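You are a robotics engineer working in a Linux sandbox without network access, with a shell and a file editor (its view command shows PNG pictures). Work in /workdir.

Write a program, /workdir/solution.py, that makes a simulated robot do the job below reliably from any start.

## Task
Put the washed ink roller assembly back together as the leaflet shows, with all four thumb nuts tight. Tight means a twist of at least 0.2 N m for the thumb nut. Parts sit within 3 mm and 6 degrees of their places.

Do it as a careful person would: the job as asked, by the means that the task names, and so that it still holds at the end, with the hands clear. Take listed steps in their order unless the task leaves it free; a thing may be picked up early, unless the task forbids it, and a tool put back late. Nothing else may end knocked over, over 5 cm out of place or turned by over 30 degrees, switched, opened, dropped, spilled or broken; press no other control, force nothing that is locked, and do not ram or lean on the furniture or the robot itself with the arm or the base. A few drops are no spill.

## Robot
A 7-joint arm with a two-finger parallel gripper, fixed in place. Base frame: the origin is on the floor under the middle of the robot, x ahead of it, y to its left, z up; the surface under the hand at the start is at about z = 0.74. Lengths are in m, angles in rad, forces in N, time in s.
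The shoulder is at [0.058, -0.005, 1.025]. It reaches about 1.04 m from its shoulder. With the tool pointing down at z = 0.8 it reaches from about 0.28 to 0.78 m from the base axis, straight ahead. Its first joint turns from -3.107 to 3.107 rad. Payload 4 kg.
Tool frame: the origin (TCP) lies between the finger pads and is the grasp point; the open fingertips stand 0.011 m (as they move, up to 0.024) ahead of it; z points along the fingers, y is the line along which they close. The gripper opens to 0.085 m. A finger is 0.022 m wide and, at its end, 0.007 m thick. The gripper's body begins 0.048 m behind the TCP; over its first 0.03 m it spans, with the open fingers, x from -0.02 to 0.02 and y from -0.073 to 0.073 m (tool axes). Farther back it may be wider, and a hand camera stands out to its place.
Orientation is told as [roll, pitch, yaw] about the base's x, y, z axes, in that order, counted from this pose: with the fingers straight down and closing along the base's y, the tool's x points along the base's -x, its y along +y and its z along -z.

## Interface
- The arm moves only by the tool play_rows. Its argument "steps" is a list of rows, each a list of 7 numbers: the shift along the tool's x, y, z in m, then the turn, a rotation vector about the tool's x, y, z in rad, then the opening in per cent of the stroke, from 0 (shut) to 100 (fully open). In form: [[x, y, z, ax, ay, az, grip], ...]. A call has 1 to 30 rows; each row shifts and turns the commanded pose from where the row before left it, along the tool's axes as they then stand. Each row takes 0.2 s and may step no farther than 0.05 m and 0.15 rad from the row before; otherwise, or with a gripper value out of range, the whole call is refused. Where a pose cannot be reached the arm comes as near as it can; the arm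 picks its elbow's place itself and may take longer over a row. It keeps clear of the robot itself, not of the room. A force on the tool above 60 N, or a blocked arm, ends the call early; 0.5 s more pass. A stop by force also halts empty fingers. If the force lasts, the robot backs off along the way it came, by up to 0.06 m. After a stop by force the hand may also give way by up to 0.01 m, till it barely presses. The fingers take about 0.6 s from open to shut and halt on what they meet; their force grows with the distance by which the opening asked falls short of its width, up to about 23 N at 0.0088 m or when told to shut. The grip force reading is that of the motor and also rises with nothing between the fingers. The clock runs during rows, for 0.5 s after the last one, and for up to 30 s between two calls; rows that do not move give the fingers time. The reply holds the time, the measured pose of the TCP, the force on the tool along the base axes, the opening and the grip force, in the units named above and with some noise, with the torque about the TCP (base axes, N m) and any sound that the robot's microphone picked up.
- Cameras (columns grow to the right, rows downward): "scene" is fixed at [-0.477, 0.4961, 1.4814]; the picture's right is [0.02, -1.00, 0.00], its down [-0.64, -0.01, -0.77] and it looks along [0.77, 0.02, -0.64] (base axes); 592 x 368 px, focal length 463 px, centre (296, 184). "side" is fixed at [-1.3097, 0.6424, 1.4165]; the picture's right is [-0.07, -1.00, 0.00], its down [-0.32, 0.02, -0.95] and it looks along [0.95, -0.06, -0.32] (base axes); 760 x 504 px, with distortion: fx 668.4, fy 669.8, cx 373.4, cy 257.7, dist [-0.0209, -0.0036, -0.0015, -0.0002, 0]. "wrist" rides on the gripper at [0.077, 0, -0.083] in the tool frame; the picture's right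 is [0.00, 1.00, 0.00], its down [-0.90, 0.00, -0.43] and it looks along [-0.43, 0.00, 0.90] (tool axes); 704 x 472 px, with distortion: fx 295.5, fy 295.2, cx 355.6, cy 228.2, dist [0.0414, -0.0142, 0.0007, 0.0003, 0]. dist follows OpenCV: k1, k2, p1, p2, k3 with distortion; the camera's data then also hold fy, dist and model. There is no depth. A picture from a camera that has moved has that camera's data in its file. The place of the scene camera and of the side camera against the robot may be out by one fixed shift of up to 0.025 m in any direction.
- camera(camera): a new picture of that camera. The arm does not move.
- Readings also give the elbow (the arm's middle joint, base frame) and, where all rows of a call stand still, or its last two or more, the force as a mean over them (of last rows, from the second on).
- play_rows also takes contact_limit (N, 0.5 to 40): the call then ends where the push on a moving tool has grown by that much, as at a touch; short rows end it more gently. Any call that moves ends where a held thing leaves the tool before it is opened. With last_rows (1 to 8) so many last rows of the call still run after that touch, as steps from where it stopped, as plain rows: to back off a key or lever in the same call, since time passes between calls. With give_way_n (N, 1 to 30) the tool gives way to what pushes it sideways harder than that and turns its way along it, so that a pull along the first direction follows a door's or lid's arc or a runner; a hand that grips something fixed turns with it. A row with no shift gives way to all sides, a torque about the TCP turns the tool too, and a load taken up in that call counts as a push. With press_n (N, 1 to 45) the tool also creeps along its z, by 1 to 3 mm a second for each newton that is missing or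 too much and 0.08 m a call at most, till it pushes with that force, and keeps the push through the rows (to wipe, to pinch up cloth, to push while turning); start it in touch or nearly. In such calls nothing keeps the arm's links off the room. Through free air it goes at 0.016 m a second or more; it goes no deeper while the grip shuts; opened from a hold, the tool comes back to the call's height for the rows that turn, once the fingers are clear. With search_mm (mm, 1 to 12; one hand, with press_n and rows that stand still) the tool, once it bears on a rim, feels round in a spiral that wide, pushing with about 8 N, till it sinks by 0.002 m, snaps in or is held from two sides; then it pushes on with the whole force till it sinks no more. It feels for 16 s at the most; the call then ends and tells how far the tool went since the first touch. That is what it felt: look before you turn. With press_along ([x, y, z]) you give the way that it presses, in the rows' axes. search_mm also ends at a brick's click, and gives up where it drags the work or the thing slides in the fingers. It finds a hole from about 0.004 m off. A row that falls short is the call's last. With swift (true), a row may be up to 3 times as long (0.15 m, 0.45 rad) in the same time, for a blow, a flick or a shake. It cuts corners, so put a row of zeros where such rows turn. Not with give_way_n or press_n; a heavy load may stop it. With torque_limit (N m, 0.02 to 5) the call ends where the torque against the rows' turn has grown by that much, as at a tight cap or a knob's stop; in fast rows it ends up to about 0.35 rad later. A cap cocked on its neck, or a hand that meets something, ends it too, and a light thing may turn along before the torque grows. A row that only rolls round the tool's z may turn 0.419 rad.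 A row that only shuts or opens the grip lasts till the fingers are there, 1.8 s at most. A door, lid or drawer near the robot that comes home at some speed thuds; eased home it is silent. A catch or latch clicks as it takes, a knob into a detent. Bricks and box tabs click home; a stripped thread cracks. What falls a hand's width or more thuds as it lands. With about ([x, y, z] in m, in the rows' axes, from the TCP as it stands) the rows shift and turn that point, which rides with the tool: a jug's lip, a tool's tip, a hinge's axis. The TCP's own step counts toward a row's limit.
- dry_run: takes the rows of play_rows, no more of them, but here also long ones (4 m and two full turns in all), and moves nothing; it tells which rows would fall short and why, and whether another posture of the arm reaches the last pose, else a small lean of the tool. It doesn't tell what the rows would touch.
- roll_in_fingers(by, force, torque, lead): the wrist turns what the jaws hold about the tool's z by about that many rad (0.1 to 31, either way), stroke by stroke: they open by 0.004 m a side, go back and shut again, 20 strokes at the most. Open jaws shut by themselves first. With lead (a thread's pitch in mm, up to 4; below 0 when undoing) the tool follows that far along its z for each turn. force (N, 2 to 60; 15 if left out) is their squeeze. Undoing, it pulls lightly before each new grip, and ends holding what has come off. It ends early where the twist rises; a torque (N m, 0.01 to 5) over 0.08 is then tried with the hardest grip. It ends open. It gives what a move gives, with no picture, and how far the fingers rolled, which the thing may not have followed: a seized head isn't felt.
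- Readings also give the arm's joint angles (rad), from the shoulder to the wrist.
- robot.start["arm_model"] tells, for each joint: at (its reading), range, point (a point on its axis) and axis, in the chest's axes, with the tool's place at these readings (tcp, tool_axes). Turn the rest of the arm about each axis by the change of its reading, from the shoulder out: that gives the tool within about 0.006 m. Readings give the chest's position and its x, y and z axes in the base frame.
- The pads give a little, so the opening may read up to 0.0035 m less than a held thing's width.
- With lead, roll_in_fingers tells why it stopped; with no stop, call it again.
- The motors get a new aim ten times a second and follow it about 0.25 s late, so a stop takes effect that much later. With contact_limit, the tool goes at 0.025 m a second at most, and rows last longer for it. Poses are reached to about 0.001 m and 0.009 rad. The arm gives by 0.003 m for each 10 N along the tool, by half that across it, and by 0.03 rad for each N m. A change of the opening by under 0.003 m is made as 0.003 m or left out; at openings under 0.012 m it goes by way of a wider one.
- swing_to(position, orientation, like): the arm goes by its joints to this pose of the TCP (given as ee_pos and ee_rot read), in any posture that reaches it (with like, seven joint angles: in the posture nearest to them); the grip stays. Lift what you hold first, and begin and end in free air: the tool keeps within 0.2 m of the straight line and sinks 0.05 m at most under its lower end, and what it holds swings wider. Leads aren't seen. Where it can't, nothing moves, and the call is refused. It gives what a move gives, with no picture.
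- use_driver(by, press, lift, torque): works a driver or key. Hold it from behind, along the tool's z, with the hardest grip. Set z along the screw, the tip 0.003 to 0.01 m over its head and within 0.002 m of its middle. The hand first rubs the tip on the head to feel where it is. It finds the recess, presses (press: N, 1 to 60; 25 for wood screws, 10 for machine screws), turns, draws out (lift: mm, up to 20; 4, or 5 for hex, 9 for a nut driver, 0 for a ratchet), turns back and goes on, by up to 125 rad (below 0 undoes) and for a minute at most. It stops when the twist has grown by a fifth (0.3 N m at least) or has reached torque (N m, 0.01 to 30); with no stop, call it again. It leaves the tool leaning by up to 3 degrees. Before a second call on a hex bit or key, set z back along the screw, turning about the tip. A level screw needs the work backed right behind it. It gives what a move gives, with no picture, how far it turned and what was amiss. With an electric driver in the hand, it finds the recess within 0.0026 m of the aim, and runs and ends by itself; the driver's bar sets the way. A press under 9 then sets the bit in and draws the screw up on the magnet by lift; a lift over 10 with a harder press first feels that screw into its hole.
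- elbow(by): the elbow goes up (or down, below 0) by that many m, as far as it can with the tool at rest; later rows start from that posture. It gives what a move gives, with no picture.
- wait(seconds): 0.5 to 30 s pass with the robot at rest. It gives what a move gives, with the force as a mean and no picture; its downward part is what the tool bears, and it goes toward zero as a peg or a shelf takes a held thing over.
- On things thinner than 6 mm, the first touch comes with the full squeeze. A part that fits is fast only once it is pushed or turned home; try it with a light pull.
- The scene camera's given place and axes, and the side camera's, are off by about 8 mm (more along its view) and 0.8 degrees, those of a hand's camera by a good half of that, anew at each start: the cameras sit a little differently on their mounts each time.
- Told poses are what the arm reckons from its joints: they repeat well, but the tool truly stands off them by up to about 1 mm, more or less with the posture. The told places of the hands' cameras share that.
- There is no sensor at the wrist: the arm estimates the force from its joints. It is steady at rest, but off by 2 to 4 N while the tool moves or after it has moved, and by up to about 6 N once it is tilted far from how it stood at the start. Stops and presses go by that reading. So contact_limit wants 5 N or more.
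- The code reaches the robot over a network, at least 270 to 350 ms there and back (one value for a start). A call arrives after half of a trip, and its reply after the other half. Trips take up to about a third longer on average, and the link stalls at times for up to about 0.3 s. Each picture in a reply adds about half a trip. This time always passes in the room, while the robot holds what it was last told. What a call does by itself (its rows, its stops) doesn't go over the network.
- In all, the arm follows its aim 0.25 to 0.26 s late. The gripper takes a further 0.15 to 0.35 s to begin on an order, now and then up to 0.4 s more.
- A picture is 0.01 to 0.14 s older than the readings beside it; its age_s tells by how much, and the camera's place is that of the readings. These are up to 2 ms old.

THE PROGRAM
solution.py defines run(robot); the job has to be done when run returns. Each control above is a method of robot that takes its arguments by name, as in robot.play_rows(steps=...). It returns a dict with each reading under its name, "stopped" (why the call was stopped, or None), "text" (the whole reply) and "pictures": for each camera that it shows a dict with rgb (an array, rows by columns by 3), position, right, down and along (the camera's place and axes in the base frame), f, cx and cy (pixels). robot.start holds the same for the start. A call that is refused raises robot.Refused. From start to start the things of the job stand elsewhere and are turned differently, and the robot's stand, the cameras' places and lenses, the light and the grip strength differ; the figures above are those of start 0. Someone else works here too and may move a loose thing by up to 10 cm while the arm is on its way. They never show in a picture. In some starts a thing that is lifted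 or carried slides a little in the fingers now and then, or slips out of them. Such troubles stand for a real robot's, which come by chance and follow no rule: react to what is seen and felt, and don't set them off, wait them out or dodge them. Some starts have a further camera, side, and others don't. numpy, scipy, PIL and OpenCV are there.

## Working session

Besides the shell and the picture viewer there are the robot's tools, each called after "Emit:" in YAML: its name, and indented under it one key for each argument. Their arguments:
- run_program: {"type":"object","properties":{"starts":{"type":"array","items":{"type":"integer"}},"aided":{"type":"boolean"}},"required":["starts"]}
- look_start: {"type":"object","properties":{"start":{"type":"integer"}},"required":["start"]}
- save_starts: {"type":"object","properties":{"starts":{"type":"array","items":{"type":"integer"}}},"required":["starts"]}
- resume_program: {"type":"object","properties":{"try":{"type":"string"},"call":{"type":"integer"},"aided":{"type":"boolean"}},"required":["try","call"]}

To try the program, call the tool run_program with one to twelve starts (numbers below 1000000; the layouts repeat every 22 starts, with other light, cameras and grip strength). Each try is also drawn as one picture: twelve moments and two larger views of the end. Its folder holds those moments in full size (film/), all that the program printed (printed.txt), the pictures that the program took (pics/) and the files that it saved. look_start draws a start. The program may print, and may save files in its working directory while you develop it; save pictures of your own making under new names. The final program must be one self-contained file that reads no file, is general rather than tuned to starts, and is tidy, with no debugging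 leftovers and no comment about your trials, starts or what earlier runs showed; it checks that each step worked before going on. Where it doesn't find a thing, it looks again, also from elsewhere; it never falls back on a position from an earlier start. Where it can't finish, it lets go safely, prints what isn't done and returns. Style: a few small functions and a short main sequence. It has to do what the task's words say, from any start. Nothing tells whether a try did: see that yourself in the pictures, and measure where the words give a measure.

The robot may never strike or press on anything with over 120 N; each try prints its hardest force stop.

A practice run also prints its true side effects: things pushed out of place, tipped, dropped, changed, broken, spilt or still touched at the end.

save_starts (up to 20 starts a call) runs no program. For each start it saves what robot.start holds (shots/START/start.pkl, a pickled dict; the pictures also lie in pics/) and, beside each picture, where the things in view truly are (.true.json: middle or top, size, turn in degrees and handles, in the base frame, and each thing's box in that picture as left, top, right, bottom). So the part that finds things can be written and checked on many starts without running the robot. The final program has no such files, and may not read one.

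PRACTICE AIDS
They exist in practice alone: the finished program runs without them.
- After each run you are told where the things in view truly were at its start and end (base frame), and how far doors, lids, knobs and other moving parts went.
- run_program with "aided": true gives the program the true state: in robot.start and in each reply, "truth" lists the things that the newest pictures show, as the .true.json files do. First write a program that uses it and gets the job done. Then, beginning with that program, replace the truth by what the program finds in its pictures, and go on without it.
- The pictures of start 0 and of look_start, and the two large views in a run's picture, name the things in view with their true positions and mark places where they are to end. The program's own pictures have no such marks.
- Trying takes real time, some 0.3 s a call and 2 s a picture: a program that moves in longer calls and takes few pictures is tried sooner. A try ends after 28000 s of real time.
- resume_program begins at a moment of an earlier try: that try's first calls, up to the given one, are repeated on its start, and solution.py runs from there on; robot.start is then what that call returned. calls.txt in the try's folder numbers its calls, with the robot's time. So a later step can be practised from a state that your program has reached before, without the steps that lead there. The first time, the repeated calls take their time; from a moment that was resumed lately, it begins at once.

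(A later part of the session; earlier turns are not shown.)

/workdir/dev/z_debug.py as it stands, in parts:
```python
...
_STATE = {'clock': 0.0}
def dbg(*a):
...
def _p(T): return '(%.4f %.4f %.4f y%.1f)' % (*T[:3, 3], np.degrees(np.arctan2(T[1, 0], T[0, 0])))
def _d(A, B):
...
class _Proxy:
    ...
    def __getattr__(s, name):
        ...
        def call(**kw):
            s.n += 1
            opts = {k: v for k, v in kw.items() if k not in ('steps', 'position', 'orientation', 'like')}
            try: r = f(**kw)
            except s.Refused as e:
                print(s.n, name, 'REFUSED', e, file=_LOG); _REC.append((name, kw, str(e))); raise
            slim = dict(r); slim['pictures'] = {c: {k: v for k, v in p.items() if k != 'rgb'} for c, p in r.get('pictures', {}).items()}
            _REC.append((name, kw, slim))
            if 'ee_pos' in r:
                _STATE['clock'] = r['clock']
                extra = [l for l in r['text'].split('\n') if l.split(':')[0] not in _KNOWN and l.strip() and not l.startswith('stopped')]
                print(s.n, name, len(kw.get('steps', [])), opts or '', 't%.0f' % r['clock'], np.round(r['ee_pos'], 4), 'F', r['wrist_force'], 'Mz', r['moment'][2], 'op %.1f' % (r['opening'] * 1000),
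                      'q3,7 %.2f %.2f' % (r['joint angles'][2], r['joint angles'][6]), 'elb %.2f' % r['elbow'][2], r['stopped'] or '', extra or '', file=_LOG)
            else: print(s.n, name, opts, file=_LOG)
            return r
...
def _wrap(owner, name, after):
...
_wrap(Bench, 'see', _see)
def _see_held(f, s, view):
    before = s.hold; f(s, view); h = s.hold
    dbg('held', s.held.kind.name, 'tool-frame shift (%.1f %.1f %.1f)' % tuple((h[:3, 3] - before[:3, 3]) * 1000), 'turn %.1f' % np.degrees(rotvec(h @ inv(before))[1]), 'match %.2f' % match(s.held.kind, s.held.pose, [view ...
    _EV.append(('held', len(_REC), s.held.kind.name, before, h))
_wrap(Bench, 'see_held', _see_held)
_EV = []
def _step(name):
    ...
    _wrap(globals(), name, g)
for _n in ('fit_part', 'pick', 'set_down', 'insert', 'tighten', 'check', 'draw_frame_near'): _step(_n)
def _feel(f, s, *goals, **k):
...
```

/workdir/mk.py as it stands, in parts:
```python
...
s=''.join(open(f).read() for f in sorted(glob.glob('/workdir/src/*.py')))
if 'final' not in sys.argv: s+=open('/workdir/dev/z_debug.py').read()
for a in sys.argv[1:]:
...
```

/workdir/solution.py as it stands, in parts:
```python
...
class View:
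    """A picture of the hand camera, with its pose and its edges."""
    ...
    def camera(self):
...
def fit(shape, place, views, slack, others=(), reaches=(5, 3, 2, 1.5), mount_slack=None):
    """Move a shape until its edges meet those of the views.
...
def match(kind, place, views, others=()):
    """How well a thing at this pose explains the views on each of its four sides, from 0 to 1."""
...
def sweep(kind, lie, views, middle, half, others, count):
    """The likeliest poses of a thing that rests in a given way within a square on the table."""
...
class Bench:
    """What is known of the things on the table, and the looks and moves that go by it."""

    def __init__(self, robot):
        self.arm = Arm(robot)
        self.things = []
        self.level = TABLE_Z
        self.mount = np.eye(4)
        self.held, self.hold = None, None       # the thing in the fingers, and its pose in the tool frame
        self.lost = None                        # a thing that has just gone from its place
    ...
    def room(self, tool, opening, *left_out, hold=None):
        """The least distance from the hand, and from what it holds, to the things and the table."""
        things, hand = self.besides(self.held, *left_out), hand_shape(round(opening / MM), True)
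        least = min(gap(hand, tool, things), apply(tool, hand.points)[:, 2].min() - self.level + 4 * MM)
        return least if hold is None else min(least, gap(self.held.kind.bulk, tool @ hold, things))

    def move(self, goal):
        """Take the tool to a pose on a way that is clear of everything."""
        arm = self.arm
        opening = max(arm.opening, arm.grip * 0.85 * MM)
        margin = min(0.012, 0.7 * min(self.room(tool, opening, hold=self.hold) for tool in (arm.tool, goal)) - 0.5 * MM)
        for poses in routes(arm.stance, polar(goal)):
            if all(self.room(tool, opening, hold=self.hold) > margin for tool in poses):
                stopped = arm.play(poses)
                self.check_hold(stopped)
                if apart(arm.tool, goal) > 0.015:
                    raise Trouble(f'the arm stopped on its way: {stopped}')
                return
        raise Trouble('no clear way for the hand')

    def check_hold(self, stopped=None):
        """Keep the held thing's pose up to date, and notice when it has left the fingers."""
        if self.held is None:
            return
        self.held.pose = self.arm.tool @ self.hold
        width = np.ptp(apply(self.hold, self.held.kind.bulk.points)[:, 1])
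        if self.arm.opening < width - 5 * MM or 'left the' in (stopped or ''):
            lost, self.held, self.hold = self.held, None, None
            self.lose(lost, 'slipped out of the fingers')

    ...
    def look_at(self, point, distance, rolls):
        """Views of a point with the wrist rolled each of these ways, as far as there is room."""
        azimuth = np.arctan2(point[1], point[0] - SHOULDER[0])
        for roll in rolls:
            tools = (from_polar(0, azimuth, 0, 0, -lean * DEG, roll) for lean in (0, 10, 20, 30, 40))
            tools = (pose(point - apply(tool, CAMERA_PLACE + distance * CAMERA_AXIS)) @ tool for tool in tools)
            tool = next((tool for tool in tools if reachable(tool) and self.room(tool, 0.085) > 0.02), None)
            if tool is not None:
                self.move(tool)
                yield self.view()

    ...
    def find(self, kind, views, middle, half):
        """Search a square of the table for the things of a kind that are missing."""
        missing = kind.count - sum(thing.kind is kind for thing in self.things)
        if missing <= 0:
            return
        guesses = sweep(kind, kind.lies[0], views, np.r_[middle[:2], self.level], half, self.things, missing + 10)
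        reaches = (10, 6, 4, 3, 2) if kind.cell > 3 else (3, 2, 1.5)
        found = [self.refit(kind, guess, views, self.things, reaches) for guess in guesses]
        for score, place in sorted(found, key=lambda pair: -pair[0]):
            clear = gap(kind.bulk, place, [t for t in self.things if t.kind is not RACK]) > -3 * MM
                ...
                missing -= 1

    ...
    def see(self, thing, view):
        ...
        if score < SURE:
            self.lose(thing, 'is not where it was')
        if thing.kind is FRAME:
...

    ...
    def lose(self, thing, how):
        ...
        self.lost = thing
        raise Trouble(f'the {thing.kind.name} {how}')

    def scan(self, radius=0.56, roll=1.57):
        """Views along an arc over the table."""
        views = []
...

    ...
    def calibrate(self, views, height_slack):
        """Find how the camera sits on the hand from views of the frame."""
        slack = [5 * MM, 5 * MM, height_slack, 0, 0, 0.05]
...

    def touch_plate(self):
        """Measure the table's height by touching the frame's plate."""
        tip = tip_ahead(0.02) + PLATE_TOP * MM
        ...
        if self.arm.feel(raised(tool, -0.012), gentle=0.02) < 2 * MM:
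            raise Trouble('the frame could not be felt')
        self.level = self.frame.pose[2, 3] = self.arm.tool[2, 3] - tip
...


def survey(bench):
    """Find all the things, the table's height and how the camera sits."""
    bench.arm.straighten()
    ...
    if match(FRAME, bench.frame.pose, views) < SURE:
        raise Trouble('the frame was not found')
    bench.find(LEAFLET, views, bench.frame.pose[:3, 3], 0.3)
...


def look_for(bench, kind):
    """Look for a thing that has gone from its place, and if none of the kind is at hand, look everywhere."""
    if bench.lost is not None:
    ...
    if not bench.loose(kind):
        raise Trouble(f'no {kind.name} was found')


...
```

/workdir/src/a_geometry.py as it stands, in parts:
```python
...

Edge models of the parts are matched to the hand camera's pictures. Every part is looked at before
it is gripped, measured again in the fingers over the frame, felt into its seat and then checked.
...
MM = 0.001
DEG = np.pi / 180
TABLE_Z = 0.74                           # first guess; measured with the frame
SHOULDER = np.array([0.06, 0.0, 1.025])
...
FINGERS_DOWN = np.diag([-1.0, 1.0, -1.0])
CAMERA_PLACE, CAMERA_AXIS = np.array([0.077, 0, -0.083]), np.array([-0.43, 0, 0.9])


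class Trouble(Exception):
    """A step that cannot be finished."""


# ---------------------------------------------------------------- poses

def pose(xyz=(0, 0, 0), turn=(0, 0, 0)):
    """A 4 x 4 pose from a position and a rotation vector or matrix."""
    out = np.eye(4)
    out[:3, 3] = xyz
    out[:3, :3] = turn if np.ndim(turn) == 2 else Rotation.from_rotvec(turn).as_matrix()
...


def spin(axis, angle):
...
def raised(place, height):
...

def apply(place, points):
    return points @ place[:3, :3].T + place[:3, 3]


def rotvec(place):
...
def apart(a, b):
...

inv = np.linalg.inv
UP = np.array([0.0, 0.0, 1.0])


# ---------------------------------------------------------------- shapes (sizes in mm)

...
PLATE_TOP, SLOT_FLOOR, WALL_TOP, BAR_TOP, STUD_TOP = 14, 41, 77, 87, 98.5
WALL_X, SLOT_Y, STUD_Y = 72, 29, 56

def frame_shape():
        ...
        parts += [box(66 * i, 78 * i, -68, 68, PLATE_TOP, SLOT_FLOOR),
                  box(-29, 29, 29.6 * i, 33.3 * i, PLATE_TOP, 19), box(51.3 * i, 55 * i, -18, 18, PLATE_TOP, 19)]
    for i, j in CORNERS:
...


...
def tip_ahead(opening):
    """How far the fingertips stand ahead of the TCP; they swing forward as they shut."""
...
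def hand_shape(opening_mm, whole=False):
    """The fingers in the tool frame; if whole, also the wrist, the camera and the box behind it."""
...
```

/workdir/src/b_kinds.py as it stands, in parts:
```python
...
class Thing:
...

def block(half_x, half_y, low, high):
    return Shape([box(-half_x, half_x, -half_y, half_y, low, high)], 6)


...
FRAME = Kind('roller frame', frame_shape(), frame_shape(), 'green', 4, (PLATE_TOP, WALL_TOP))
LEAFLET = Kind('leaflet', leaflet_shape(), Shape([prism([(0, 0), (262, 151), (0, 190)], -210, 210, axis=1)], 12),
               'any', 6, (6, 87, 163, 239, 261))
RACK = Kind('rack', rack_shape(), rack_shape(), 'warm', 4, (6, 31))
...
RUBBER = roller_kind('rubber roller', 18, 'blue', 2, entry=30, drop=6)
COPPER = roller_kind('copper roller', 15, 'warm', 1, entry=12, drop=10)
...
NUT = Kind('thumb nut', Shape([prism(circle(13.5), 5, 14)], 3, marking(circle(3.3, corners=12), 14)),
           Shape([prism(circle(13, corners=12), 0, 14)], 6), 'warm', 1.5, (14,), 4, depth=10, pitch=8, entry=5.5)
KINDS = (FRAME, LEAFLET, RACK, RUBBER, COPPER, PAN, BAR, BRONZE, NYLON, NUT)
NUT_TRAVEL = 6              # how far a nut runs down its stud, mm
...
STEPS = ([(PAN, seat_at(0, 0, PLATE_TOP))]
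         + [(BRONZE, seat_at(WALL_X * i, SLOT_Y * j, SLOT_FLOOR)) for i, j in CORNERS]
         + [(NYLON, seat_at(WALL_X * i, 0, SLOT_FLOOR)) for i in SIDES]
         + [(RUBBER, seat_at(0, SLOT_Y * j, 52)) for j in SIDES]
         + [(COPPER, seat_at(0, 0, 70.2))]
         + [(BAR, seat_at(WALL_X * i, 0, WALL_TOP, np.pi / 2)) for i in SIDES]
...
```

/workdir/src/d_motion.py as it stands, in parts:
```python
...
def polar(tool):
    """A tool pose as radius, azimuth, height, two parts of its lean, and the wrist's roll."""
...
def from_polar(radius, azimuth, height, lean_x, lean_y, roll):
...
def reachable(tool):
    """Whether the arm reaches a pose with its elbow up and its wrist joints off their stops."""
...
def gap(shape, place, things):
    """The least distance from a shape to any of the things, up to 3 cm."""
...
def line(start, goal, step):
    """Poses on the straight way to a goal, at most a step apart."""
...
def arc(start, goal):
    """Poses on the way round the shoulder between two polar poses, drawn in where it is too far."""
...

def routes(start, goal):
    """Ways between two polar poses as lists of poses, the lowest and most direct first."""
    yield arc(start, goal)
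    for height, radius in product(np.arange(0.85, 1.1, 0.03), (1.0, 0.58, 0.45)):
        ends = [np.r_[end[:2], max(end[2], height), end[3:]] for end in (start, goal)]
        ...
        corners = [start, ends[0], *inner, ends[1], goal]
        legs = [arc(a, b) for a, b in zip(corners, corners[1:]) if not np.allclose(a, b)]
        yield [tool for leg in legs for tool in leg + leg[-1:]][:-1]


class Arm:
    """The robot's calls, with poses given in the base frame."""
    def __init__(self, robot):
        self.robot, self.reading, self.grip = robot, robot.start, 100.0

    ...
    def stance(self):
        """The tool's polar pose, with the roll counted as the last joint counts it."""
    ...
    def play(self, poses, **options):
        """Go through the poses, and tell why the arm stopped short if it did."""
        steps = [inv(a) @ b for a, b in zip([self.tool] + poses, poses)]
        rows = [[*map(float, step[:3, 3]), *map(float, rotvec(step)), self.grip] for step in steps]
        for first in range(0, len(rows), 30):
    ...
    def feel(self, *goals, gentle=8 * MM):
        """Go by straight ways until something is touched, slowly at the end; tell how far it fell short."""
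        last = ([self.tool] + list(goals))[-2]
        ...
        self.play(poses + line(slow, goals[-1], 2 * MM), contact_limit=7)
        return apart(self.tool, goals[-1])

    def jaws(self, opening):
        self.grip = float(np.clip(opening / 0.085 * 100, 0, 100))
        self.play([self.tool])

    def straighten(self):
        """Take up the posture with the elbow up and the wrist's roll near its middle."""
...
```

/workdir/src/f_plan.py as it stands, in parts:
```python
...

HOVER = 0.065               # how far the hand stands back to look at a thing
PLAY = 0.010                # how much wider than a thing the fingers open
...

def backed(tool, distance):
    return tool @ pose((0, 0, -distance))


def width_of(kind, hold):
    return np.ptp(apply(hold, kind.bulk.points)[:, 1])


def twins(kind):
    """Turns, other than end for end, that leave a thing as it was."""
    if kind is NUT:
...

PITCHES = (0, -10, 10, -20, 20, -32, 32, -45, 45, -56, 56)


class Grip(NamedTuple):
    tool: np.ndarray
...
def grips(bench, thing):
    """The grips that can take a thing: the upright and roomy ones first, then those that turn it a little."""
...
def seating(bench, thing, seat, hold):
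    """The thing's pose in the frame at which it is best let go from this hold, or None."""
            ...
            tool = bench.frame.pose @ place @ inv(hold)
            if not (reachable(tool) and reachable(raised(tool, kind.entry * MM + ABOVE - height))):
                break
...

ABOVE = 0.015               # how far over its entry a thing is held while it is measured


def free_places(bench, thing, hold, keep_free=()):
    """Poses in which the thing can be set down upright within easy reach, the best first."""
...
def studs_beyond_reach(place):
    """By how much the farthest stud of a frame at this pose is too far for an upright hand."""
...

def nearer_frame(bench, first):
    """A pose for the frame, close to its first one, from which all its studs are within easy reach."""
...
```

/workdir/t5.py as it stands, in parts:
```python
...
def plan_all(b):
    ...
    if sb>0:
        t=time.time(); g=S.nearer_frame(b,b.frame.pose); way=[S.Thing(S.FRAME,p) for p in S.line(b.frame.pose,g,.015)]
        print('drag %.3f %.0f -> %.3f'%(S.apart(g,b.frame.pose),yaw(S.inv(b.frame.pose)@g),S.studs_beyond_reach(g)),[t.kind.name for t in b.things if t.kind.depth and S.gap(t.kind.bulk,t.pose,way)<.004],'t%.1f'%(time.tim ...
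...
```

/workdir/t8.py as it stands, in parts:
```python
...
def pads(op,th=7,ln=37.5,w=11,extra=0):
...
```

```bash
cd /workdir && cp -r src src_v1 && python - <<'E'
import re
def sub(f,a,b,cnt=1):
    s=open(f).read(); assert a in s,(f,a); open(f,'w').write(s.replace(a,b,cnt))
d='src/d_motion.py'
sub(d,'''def routes(start, goal):
    """Ways between two polar poses as lists of poses, the lowest and most direct first."""
    yield arc(start, goal)
    for height, radius in product(np.arange(0.85, 1.1, 0.03), (1.0, 0.58, 0.45)):''','''def routes(start, goal, lowest):
    """Ways up, across and down between two polar poses, the lowest and most direct first."""
    for height, radius in product(lowest + np.arange(0, 0.22, 0.03), (1.0, 0.58, 0.45)):''')
sub(d,'''        legs = [arc(a, b) for a, b in zip(corners, corners[1:]) if not np.allclose(a, b)]
        yield [tool for leg in legs for tool in leg + leg[-1:]][:-1]''','''        legs = [arc(a, b) for a, b in zip(corners, corners[1:]) if not np.allclose(a, b)]
        yield [tool for leg in legs for tool in leg + leg[-1:]][:-1] or [from_polar(*goal)]''')
sub(d,'''slowly at the end; tell how far it fell short."""''','''slowly at the end; tell how far too high it ended."""''')
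sub(d,'''        return apart(self.tool, goals[-1])

    def jaws(self, opening):
        self.grip = float(np.clip(opening / 0.085 * 100, 0, 100))
        self.play([self.tool])
''','''        return self.tool[2, 3] - goals[-1][2, 3]

    def go(self, goal, step=0.015):
        return self.play(line(self.tool, goal, step))

    def jaws(self, opening):
        self.aim = opening
        self.play([self.tool])
''')
sub(d,'''self.robot, self.reading, self.grip = robot, robot.start, 100.0''','''self.robot, self.reading = robot, robot.start
        self.aim = STROKE       # the opening that the next rows ask for''')
sub(d,'''        rows = [[*map(float, step[:3, 3]), *map(float, rotvec(step)), self.grip] for step in steps]''','''        grip = min(100 * self.aim / STROKE, 100)
        rows = [[float(value) for value in (*step[:3, 3], *rotvec(step), grip)] for step in steps]''')
a='src/a_geometry.py'
sub(a,'''CAMERA_PLACE, CAMERA_AXIS = np.array([0.077, 0, -0.083]), np.array([-0.43, 0, 0.9])
''','''CAMERA_PLACE, CAMERA_AXIS = np.array([0.077, 0, -0.083]), np.array([-0.43, 0, 0.9])
UP = np.array([0.0, 0.0, 1.0])
STROKE = 0.085                           # the gripper's widest opening
PAD = 0.011                              # half a finger's width
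PLAY = 0.010                             # how much wider than a thing the fingers open
HOVER = 0.065                            # how far the hand stands back to look at a thing
CLEAR = 0.112                            # height over the table that clears the frame wherever it stands
PITCHES = (0, -10, 10, -20, 20, -32, 32, -45, 45, -56, 56)      # leans of the hand to try, degrees
SURE = 0.4                               # a match that counts as found
TORQUE = 0.35                            # N m, asked of each nut

inv = np.linalg.inv
''')
sub(a,'''inv = np.linalg.inv
UP = np.array([0.0, 0.0, 1.0])


# ------''','''# ------''')
sub(a,'''WALL_X, SLOT_Y, STUD_Y = 72, 29, 56''','''WALL_X, SLOT_Y, STUD_Y, RIB_Y = 72, 29, 56, 33.3''')
sub(a,'33.3 * i, PLATE_TOP','RIB_Y * i, PLATE_TOP')
sub(a,'''def apply(place, points):''','''def backed(tool, distance):
    return tool @ pose((0, 0, -distance))


def apply(place, points):''')
sub('src/b_kinds.py','''def block(''','''def width_of(kind, hold):
    """How wide a thing is between the fingers, given its pose in the tool frame."""
    return np.ptp(apply(hold, kind.bulk.points)[:, 1])


def block(''')
E
cat > src/e_bench.py <<'E'


# ---------------------------------------------------------------- knowing where things are

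def best(pairs):
    return max(pairs, key=lambda pair: pair[0], default=(0.0, None))


def refit(kind, place, views, others, reaches=(6, 4, 3, 2, 1.5)):
    """The match and pose of a thing near this pose, as it stays at rest on what it lies on."""
    upright = np.abs(place[2, :3]) > 0.7
    place = fit(kind.shape, place, views, np.r_[~upright * 3 * MM, upright * 0.1], others, reaches)
    return match(kind, place, views, others), place


def refit_held(kind, hold, view, slide):
    """The match and pose in the tool frame of a held thing, which may slide that far between the pads."""
    across = np.abs(hold[1, :3]) > 0.7
    slack = np.r_[np.where(across, MM, slide), np.where(across, 30 * slide, 0.005)]
    place = fit(kind.shape, view.tool @ hold, [view], slack, (), (6, 4, 3, 2, 1.5))
    return match(kind, place, [view]), inv(view.tool) @ place


class Bench:
    """What is known of the things on the table, and the looks and moves that go by it."""

    def __init__(self, robot):
        self.arm = Arm(robot)
        self.things = []
        self.level = TABLE_Z
        self.mount = np.eye(4)
        self.table = None       # the sides of the part of the table that is known
        self.held = None        # the thing in the fingers
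        self.hold = None        # its pose in the tool frame
        self.looks = None       # that pose as a picture gives it, to tell a slide by
        self.lost = None        # a thing that has just gone from its place
        scene = robot.start['pictures']['scene']
        along = np.array(scene['along'])
        spot = scene['position'] + along * (TABLE_Z - scene['position'][2]) / along[2] - SHOULDER
        self.azimuth = np.arctan2(spot[1], spot[0])     # where the scene camera looks

    @property
    def frame(self):
        return next(thing for thing in self.things if thing.kind is FRAME)

    @property
    def middle(self):
        return from_polar(0.56, self.azimuth, self.level, 0, 0, 0)[:3, 3]

    def loose(self, kind):
        return [thing for thing in self.things if thing.kind is kind and thing.seat is None]

    def besides(self, *left_out):
        return [thing for thing in self.things if thing not in left_out]

    def room(self, tool, opening, *left_out, hold=None):
        """The least distance from the hand, and from what it holds, to the things and the table."""
        things, hand = self.besides(self.held, *left_out), hand_shape(round(opening / MM), True)
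        least = min(gap(hand, tool, things), apply(tool, hand.points)[:, 2].min() - self.level + 4 * MM)
        return least if hold is None else min(least, gap(self.held.kind.bulk, tool @ hold, things))

    def clear_height(self, tool):
        """The TCP's height at which the hand, turned like this, and what it holds pass over the frame."""
        points = hand_shape(round(self.arm.aim / MM)).points
        if self.held is not None:
            points = np.r_[points, apply(self.hold, self.held.kind.bulk.points)]
        return self.level + CLEAR - (points @ tool[2, :3]).min()

    def move(self, goal):
        """Take the tool to a pose on a way that is clear of everything."""
        arm = self.arm
        opening = max(arm.opening, arm.aim)
        margin = min(0.012, 0.7 * min(self.room(tool, opening, hold=self.hold) for tool in (arm.tool, goal)) - 0.5 * MM)
        for poses in routes(arm.stance, polar(goal), self.clear_height(goal)):
            if all(self.room(tool, opening, hold=self.hold) > margin for tool in poses):
                stopped = arm.play(poses)
                self.check_hold()
                if apart(arm.tool, goal) > 0.015:
                    raise Trouble(f'the arm stopped on its way: {stopped}')
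                return
        raise Trouble('no clear way for the hand')

    def check_hold(self):
        """Keep the held thing's pose up to date, and notice when it has left the fingers."""
        if self.held is None:
            return
        self.held.pose = self.arm.tool @ self.hold
        gone = 'left the' in (self.arm.reading['stopped'] or '')
        if gone or self.arm.opening < width_of(self.held.kind, self.hold) - 5 * MM:
            lost, self.held, self.hold = self.held, None, None
            self.lose(lost, 'slipped out of the fingers')

    def lose(self, thing, how):
        self.things.remove(thing)
        self.lost = thing
        raise Trouble(f'the {thing.kind.name} {how}')

    def view(self):
        picture = self.arm.robot.camera(camera='wrist')['pictures']['wrist']
        opening = self.arm.opening if self.held is None else width_of(self.held.kind, self.hold) + 3 * MM
        return View(picture, self.mount, self.arm.tool, opening)

    def look_at(self, point, distance, rolls):
        """Views of a point with the wrist rolled each of these ways, as far as there is room."""
        azimuth = np.arctan2(point[1], point[0] - SHOULDER[0])
        for roll in rolls:
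            tools = (from_polar(0, azimuth, 0, 0, -lean * DEG, roll) for lean in (0, 10, 20, 30, 40))
            tools = (pose(point - apply(tool, CAMERA_PLACE + distance * CAMERA_AXIS)) @ tool for tool in tools)
            tool = next((tool for tool in tools if reachable(tool) and self.room(tool, STROKE) > 0.02), None)
            if tool is not None:
                self.move(tool)
                yield self.view()

    def scan(self, radius=0.56, roll=1.57):
        """Views along an arc over the table."""
        views = []
        self.arm.aim = STROKE
        for offset in (-52, -32, -12, 8, 28, 48)[::1 if self.arm.stance[1] < self.azimuth else -1]:
            self.move(from_polar(radius, self.azimuth + offset * DEG, 1.04, 0, 0, roll))
            views.append(self.view())
        return views

    def find(self, kind, views, middle, half):
        """Search a square of the table for the things of a kind that are missing."""
        missing = kind.count - sum(thing.kind is kind for thing in self.things)
        if missing <= 0:
            return
        guesses = sweep(kind, kind.lies[0], views, np.r_[middle[:2], self.level], half, self.things, missing + 10)
        reaches = (10, 6, 4, 3, 2) if kind.cell > 3 else (3, 2, 1.5)
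        found = [refit(kind, guess, views, self.things, reaches) for guess in guesses]
        for score, place in sorted(found, key=lambda pair: -pair[0]):
            clear = gap(kind.bulk, place, [t for t in self.things if t.kind is not RACK]) > -3 * MM
            if missing and score > SURE and clear:
                self.things.append(Thing(kind, place))
                missing -= 1

    def see(self, thing, view):
        """Measure a loose thing anew where it is thought to lie."""
        score, place = best(refit(thing.kind, thing.pose, [view], self.besides(thing), reaches)
                            for reaches in ((4, 3, 2, 1.5), (10, 6, 4, 3, 2, 1.5)))
        if score < SURE:
            self.lose(thing, 'is not where it was')
        thing.pose = place

    def see_held(self, view):
        """Measure whether the held thing has slid or turned between the pads since it was last seen."""
        kind, before = self.held.kind, self.looks
        still, looks = refit_held(kind, before, view, 0)
        slides = product((0, -4 * MM, 4 * MM), (0, -4 * MM, 4 * MM, 8 * MM), (0, -0.15, 0.15))
        score, slid = best(refit_held(kind, pose((x, 0, z), (0, turn, 0)) @ before, view, 3 * MM)
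                           for x, z, turn in slides)
        self.looks = slid if score > still + 0.12 else looks
        self.hold = self.looks @ inv(before) @ self.hold
        self.held.pose = view.tool @ self.hold

    def with_frame_at(self, place):
        """The things other than the frame, as they would be with the frame at this pose."""
        return [thing if thing.seat is None else Thing(thing.kind, place @ thing.seat)
                for thing in self.besides(self.frame)]

    def place_frame(self, place):
        self.frame.pose = place
        for thing in self.things:
            if thing.seat is not None:
                thing.pose = place @ thing.seat

    def see_frame(self, view):
        """Measure the frame anew; if it has gone from its place, find it and tell so."""
        last = self.frame.pose
        score, place = refit(FRAME, last, [view], self.with_frame_at(last))
        if score > SURE:
            self.place_frame(place)
            return False
        views = list(self.look_at(last[:3, 3], 0.34, (1.5, 0, -1.5)))
        guesses = sweep(FRAME, pose(), views, last[:3, 3], 0.14, [], 4)
        guesses = [guess @ spin(2, np.pi * (guess[:3, 0] @ last[:3, 0] < 0)) for guess in guesses]
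        score, place = best(refit(FRAME, guess, views, self.with_frame_at(guess), (10, 6, 4, 3, 2))
                            for guess in guesses)
        if score < SURE:
            raise Trouble('the frame was not found again')
        self.place_frame(place)
        return True

    def calibrate(self, views):
        """Find how the camera sits on the hand from views of the frame."""
        slack = [5 * MM, 5 * MM, 0, 0, 0, 0.05]
        self.frame.pose = fit(FRAME.shape, self.frame.pose, views, slack, self.besides(self.frame),
                              (12, 8, 5, 3, 2, 1.5), mount_slack=[4 * MM] * 3 + [0.012] * 3)

    def touch_plate(self):
        """Measure the table's height by touching the frame's plate."""
        tip = tip_ahead(0.02) + PLATE_TOP * MM
        tools = [from_polar(*polar(self.frame.pose)[:2], self.level + tip, 0, 0, roll) for roll in (1.6, 0.8, 0, -0.8)]
        tool = max(tools, key=lambda tool: round(self.room(raised(tool, 0.02), 0.02), 2))
        self.arm.aim = 0.02
        self.move(raised(tool, 0.04))
        if self.arm.feel(raised(tool, -0.012), gentle=0.02) < 2 * MM:
            raise Trouble('the frame could not be felt')
        self.level = self.frame.pose[2, 3] = self.arm.tool[2, 3] - tip
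        self.arm.go(raised(tool, 0.04))
        self.arm.aim = STROKE


def survey(bench):
    """Find all the things, the table's height and how the camera sits."""
    bench.arm.straighten()
    views = bench.scan()
    bench.things = [Thing(FRAME, sweep(FRAME, pose(), views, bench.middle, 0.35, [], 1)[0])]
    bench.calibrate(views)
    if match(FRAME, bench.frame.pose, views) < SURE:
        raise Trouble('the frame was not found')
    bench.find(LEAFLET, views, bench.frame.pose[:3, 3], 0.3)
    bench.touch_plate()
    for view in bench.look_at(bench.frame.pose[:3, 3] + 0.03 * UP, 0.27, (2.3, 1.2, 0, -1.2, -2.3)):
        views.append(view)
        bench.calibrate(views)
    bench.things = [bench.frame]
    for kind in KINDS:
        bench.find(kind, views, bench.middle, 0.6)
    corners = np.vstack([apply(thing.pose, thing.kind.shape.points)[:, :2] for thing in bench.things])
    bench.table = ConvexHull(corners).equations


def look_for(bench, kind):
    """Look for a thing that has gone from its place, and if none of the kind is at hand, look everywhere."""
    if bench.lost is not None:
        lost, bench.lost, bench.arm.aim = bench.lost, None, STROKE
        spot = np.r_[lost.pose[:2, 3], bench.level]
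        bench.find(lost.kind, list(bench.look_at(spot, 0.3, (1.5, -1.5))), spot, 0.2)
    for radius, roll in ((0.62, -1.57), (0.5, 0.0)):
        if not bench.loose(kind):
            bench.find(kind, bench.scan(radius, roll), bench.middle, 0.6)
    if not bench.loose(kind):
        raise Trouble(f'no {kind.name} was found')
E
python - <<'E'
def sub(f,a,b,cnt=1):
    s=open(f).read(); assert a in s,(f,a); open(f,'w').write(s.replace(a,b,cnt))
f='/workdir/src/f_plan.py'
s=open(f).read()
s=s[:s.index('HOVER = 0.065')]+s[s.index('def twins'):]
s=s.replace('''PITCHES = (0, -10, 10, -20, 20, -32, 32, -45, 45, -56, 56)


''','').replace('''ABOVE = 0.015               # how far over its entry a thing is held while it is measured


''','').replace("raised(tool, kind.entry * MM + ABOVE - height)","raised(tool, kind.entry * MM + 0.015 - height)")
s=s[:s.index('def nearer_frame')]+'''def nearer_frame(bench):
    """A pose for the frame, as close to its own as can be, from which all its studs are within easy reach."""
    fixed, first, found = bench.loose(LEAFLET) + bench.loose(RACK), bench.frame.pose, []
    for shift, heading, turn in product(np.arange(0, 100, 6) * MM, range(0, 360, 15), range(-20, 21, 4)):
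        place = pose(shift * np.array([np.cos(heading * DEG), np.sin(heading * DEG), 0])) @ first @ spin(2, turn * DEG)
        found.append((20 * max(studs_beyond_reach(place) + 6 * MM, 0) + shift + 0.06 * abs(turn * DEG), place))
    for _, place in sorted(found, key=lambda entry: entry[0]):
        if all(gap(FRAME.bulk, step, fixed) > 4 * MM for step in line(first, place, 0.01)):
            return place
    raise Trouble('there is no room to draw the frame nearer')


def frame_grip(bench):
    """A grip to slide the frame by: on the top roller that lies in it, else across its long ribs."""
    rollers = [thing for thing in bench.things if thing.kind in (RUBBER, COPPER) and thing.seat is not None]
    for roller in sorted(rollers, key=lambda roller: -roller.pose[2, 3]):
        for grip in grips(bench, roller):
            return Grip(grip.tool, inv(grip.tool) @ bench.frame.pose, grip.opening)
    span = 2 * RIB_Y * MM
    tools = [raised(bench.frame.pose, (PLATE_TOP + 0.5) * MM + tip_ahead(span)) @ spin(2, end) @ pose(turn=FINGERS_DOWN)
             for end in (0, np.pi)]
    tool = min(tools, key=lambda tool: abs(polar(tool)[5]))
    return Grip(tool, inv(tool) @ bench.frame.pose, span + PLAY)
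'''
open(f,'w').write(s)
E
cat > src/g_job.py <<'E'


# ---------------------------------------------------------------- the job

def pick(bench, thing, grip):
    """Look at a thing from close by, grip it and lift it."""
    arm, kind, before = bench.arm, thing.kind, thing.pose
    arm.aim = grip.opening
    bench.move(backed(grip.tool, HOVER))
    bench.see(thing, bench.view())
    if apart(before, thing.pose) > 6 * MM:
        raise Trouble(f'the {kind.name} has moved')
    tool = thing.pose @ inv(before) @ grip.tool
    if arm.feel(backed(tool, HOVER - 0.015), tool) < 2 * MM:
        arm.jaws(0)
        if abs(arm.opening - width_of(kind, grip.hold) + MM) < 3.5 * MM:
            bench.held, bench.hold = thing, grip.hold.copy()
            bench.hold[[0, 2], 3] = (inv(arm.tool) @ thing.pose)[[0, 2], 3]
            _, bench.looks = refit_held(kind, bench.hold, bench.view(), 3 * MM)
            bench.hold[1, 3] = bench.looks[1, 3]
            arm.go(raised(arm.tool, 0.03), 0.01)
            return bench.check_hold()
        arm.jaws(grip.opening)
    arm.go(backed(tool, HOVER))
    bench.lose(thing, 'could not be gripped')


def let_go(bench):
    bench.arm.jaws(width_of(bench.held.kind, bench.hold) + PLAY)
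    bench.held = bench.hold = None


def set_down(bench, keep_free=()):
    """Stand the held thing on a free spot of the table."""
    arm, thing = bench.arm, bench.held
    place = next(free_places(bench, thing, bench.hold, keep_free), None)
    if place is None:
        raise Trouble(f'there is no free place for the {thing.kind.name}')
    bench.move(raised(place, 0.03) @ inv(bench.hold))
    bench.see_held(bench.view())
    tool = place @ inv(bench.hold)
    arm.feel(raised(tool, 0.015), raised(tool, -MM))
    bench.check_hold()
    let_go(bench)
    thing.pose = place
    arm.go(backed(tool, HOVER))
    bench.see(thing, bench.view())


def fetch(bench, things, keep_free=()):
    """Move one of these things to a place where it is easy to take."""
    for thing in things:
        for grip in grips(bench, thing):
            if next(free_places(bench, thing, grip.hold, keep_free), None) is not None:
                pick(bench, thing, grip)
                return set_down(bench, keep_free)
    raise Trouble(f'no {things[0].kind.name} can be reached')


def take(bench, kind, seat):
    """Get a thing of this kind into the fingers, held so that it can go into the seat."""
    for _ in range(3):
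        look_for(bench, kind)
        things = sorted(bench.loose(kind), key=lambda thing: apart(thing.pose, bench.frame.pose))
        for thing in things:
            for grip in grips(bench, thing):
                if seating(bench, thing, seat, grip.hold) is not None:
                    return pick(bench, thing, grip)
        fetch(bench, things)
    raise Trouble(f'no {kind.name} can be held as its seat needs')


def aim_at(bench, seat):
    """Where in the frame the held thing is to be let go, and the tool's pose for that."""
    place = seating(bench, bench.held, seat, bench.hold)
    if place is None:
        raise Trouble(f'the {bench.held.kind.name} cannot reach its seat as it is held')
    return place, bench.frame.pose @ place @ inv(bench.hold)


def insert(bench, seat):
    """Carry the held thing over its seat, measure it and the frame, and feel it home."""
    arm, thing, kind = bench.arm, bench.held, bench.held.kind
    for _ in range(3):
        place, tool = aim_at(bench, seat)
        bench.move(raised(tool, bench.clear_height(tool) - tool[2, 3]))
        view = bench.view()
        bench.see_held(view)
        moved = bench.see_frame(view)
        if not moved and np.abs(polar(aim_at(bench, seat)[1]) - polar(tool)).max() < 0.3:
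            break
    place, tool = aim_at(bench, seat)
    over = raised(tool, seat[2, 3] - place[2, 3] + (kind.entry + 6) * MM)
    short = arm.feel(raised(tool, arm.tool[2, 3] - tool[2, 3]), over, tool, gentle=apart(over, tool) - 3 * MM)
    bench.check_hold()
    if short > 2 * MM:
        arm.play([arm.tool] * 3, press_n=10, search_mm=3, press_along=(-UP @ arm.tool[:3, :3]).tolist())
        bench.check_hold()
    if arm.tool[2, 3] - tool[2, 3] > max(2.5, kind.entry / 6) * MM:
        arm.go(raised(over, 0.01), 0.01)
        bench.check_hold()
        raise Trouble(f'the {kind.name} did not go in')
    let_go(bench)
    thing.seat = pose(seat[:3, 3], place[:3, :3])
    bench.place_frame(bench.frame.pose)
    return thing


def tighten(bench, nut):
    """Run a nut down its stud until it takes the torque."""
    arm = bench.arm
    over = raised(nut.pose, 4 * MM + tip_ahead(0.026))
    arm.go(from_polar(*polar(over)[:3], 0, 0, arm.stance[5]), 0.01)
    for _ in range(6):
        stopped = arm.call('roll_in_fingers', by=31, force=15, torque=TORQUE, lead=1.0)
        if stopped:
            break
    arm.jaws(0.026 + PLAY)
    if 'torque asked' not in (stopped or ''):
        raise Trouble(f'the nut did not come tight: {stopped}')
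    nut.seat = raised(nut.seat, -NUT_TRAVEL * MM)
    bench.place_frame(bench.frame.pose)


def check(bench, thing):
    """Make sure by a picture that a thing sits in its seat."""
    bench.arm.go(raised(bench.arm.tool, 0.05))
    bench.see_frame(bench.view())


def draw_frame_near(bench):
    """Slide the frame toward the robot, with whatever lies in its way moved aside first."""
    arm, goal = bench.arm, nearer_frame(bench)
    way = [Thing(FRAME, place) for place in line(bench.frame.pose, goal, 0.015)]
    for thing in list(bench.things):
        if thing.kind.depth and thing.seat is None and gap(thing.kind.bulk, thing.pose, way) < 4 * MM:
            fetch(bench, [thing], way)
    grip = frame_grip(bench)
    arm.aim = grip.opening
    bench.move(raised(grip.tool, bench.clear_height(grip.tool) - grip.tool[2, 3]))
    if bench.see_frame(bench.view()):
        return
    tool = bench.frame.pose @ inv(grip.hold)
    if arm.feel(raised(tool, 0.03), tool) < 2 * MM:
        arm.jaws(0)
        arm.go(goal @ inv(grip.hold), 3 * MM)
        arm.jaws(grip.opening)
        bench.place_frame(arm.tool @ grip.hold)
    arm.go(raised(arm.tool, bench.clear_height(arm.tool) - arm.tool[2, 3]))
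    bench.see_frame(bench.view())


def fit_part(bench, kind, seat):
    """Do one step of the leaflet; a thing that would not go in is set down and taken anew."""
    for _ in range(8):
        try:
            if bench.held is not None:
                set_down(bench)
            if studs_beyond_reach(bench.frame.pose) > 0:
                draw_frame_near(bench)
            take(bench, kind, seat)
            thing = insert(bench, seat)
            if kind is NUT:
                tighten(bench, thing)
            return check(bench, thing)
        except Trouble as trouble:
            print(f'{trouble}; trying again')
    raise Trouble(f'the {kind.name} could not be fitted')


def leave(bench):
    if bench.held is not None:
        set_down(bench)
    bench.move(from_polar(0.45, bench.arm.stance[1], 1.05, 0, 0, 1.57))


def run(robot):
    bench, steps = Bench(robot), list(STEPS)
    try:
        survey(bench)
        while steps:
            fit_part(bench, *steps[0])
            steps.pop(0)
    except Trouble as trouble:
        print(f'Stopped, as {trouble}. Not fitted: {", ".join(kind.name for kind, _ in steps)}.')
    leave(bench)
E
python - <<'E'
f='/workdir/dev/z_debug.py'; s=open(f).read()
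a=s.index('def _see_held'); b=s.index('_EV = []')
s=s[:a]+'''def _truth_of(s, thing):
    """true centre minus believed centre in the tool frame, and tilt"""
    tr = _STATE.get('truth')
    if not tr: return ''
    pts = thing.kind.bulk.points; c = apply(thing.pose, (pts.min(0) + pts.max(0)) / 2)
    same = [x for x in tr if x['name'] == thing.kind.name]
    if not same: return 'truth none'
    x = min(same, key=lambda x: np.linalg.norm(np.array(x['centre']) - c)); d = np.array(x['centre']) - c
    return 'TRUE base%s tool%s tilt %s' % (np.round(d * 1000, 1), np.round(d @ s.arm.tool[:3, :3] * 1000, 1), x['tilt'])
def _see_held(f, s, view):
    before, lb = s.hold, s.looks; still = refit_held(s.held.kind, lb, view, 0)[0]; f(s, view); h = s.hold
    dbg('held', s.held.kind.name, 'shift (%.1f %.1f %.1f)' % tuple((h[:3, 3] - before[:3, 3]) * 1000), 'turn %.1f' % np.degrees(rotvec(h @ inv(before))[1]), 'match %.2f' % match(s.held.kind, view.tool @ s.looks, [view]), 'still %.2f' % still, _truth_of(s, s.held))
    _EV.append(('held', len(_REC), s.held.kind.name, before, h, lb, s.looks))
_wrap(Bench, 'see_held', _see_held)
def _refit_held(f, kind, hold, view, slide):
    out = f(kind, hold, view, slide); s = _STATE['bench']
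    if hold is s.hold:
        s.held.pose = view.tool @ hold
        dbg('gripped', kind.name, 'looks (%.1f %.1f %.1f)' % tuple((out[1][:3, 3] - hold[:3, 3]) * 1000), 'turn %.1f' % np.degrees(rotvec(out[1] @ inv(hold))[1]), 'match %.2f' % out[0], _truth_of(s, s.held))
        _EV.append(('gripped', len(_REC), kind.name, hold.copy(), out[1]))
    return out
_wrap(globals(), 'refit_held', _refit_held)
def _see_frame(f, s, view):
    before = s.frame.pose
    try: return f(s, view)
    finally: dbg('frame', _p(s.frame.pose), _d(before, s.frame.pose), 'match %.2f' % match(FRAME, s.frame.pose, [view], s.besides(s.frame)), _truth_of(s, s.frame))
_wrap(Bench, 'see_frame', _see_frame)
def _check(f, s, thing):
    try: return f(s, thing)
    finally:
        dbg('checked', thing.kind.name, _truth_of(s, thing))
        _EV.append(('checked', len(_REC), s.things.index(thing) if thing in s.things else -1, [(t.kind.name, t.pose, t.seat) for t in s.things]))
_wrap(globals(), 'check', _check)
'''+s[b:]
s=s.replace("            if 'ee_pos' in r:\n","            if 'truth' in r: _STATE['truth'] = r['truth']\n            if 'ee_pos' in r:\n")
s=s.replace("'set_down', 'insert', 'tighten', 'check', 'draw_frame_near'","'set_down', 'insert', 'tighten', 'draw_frame_near'")
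open(f,'w').write(s)
E
python mk.py && python -m pyflakes solution.py 2>&1 | head; python t5.py 2>&1 | tail -3; sed -i 's/S.nearer_frame(b,b.frame.pose)/S.nearer_frame(b)/' t5.py; python t5.py 009_start64
```

```text
1316 lines
python3.13: No module named pyflakes
009_start64 beyond 0.051 drag 0.060 -0 -> -0.007 ['drip pan', 'bronze bearing'] t0.4 dri:10/h0 bro:0/h0 bro:0/h0 bro:10/h0 FAIL bronze bearing [(array([0.292, 0.53 ]), 0)] nyl:0/h0 nyl:20/h0 rub:0/h0 rub:0/h0 cop:0/h7 kee:0/h7 [fetch r0.81 20 room6->r0.66]kee:0/h7 thu:0/h0 thu:0/h0 thu:0/h0 thu:0/h0 
   t 8.6
```

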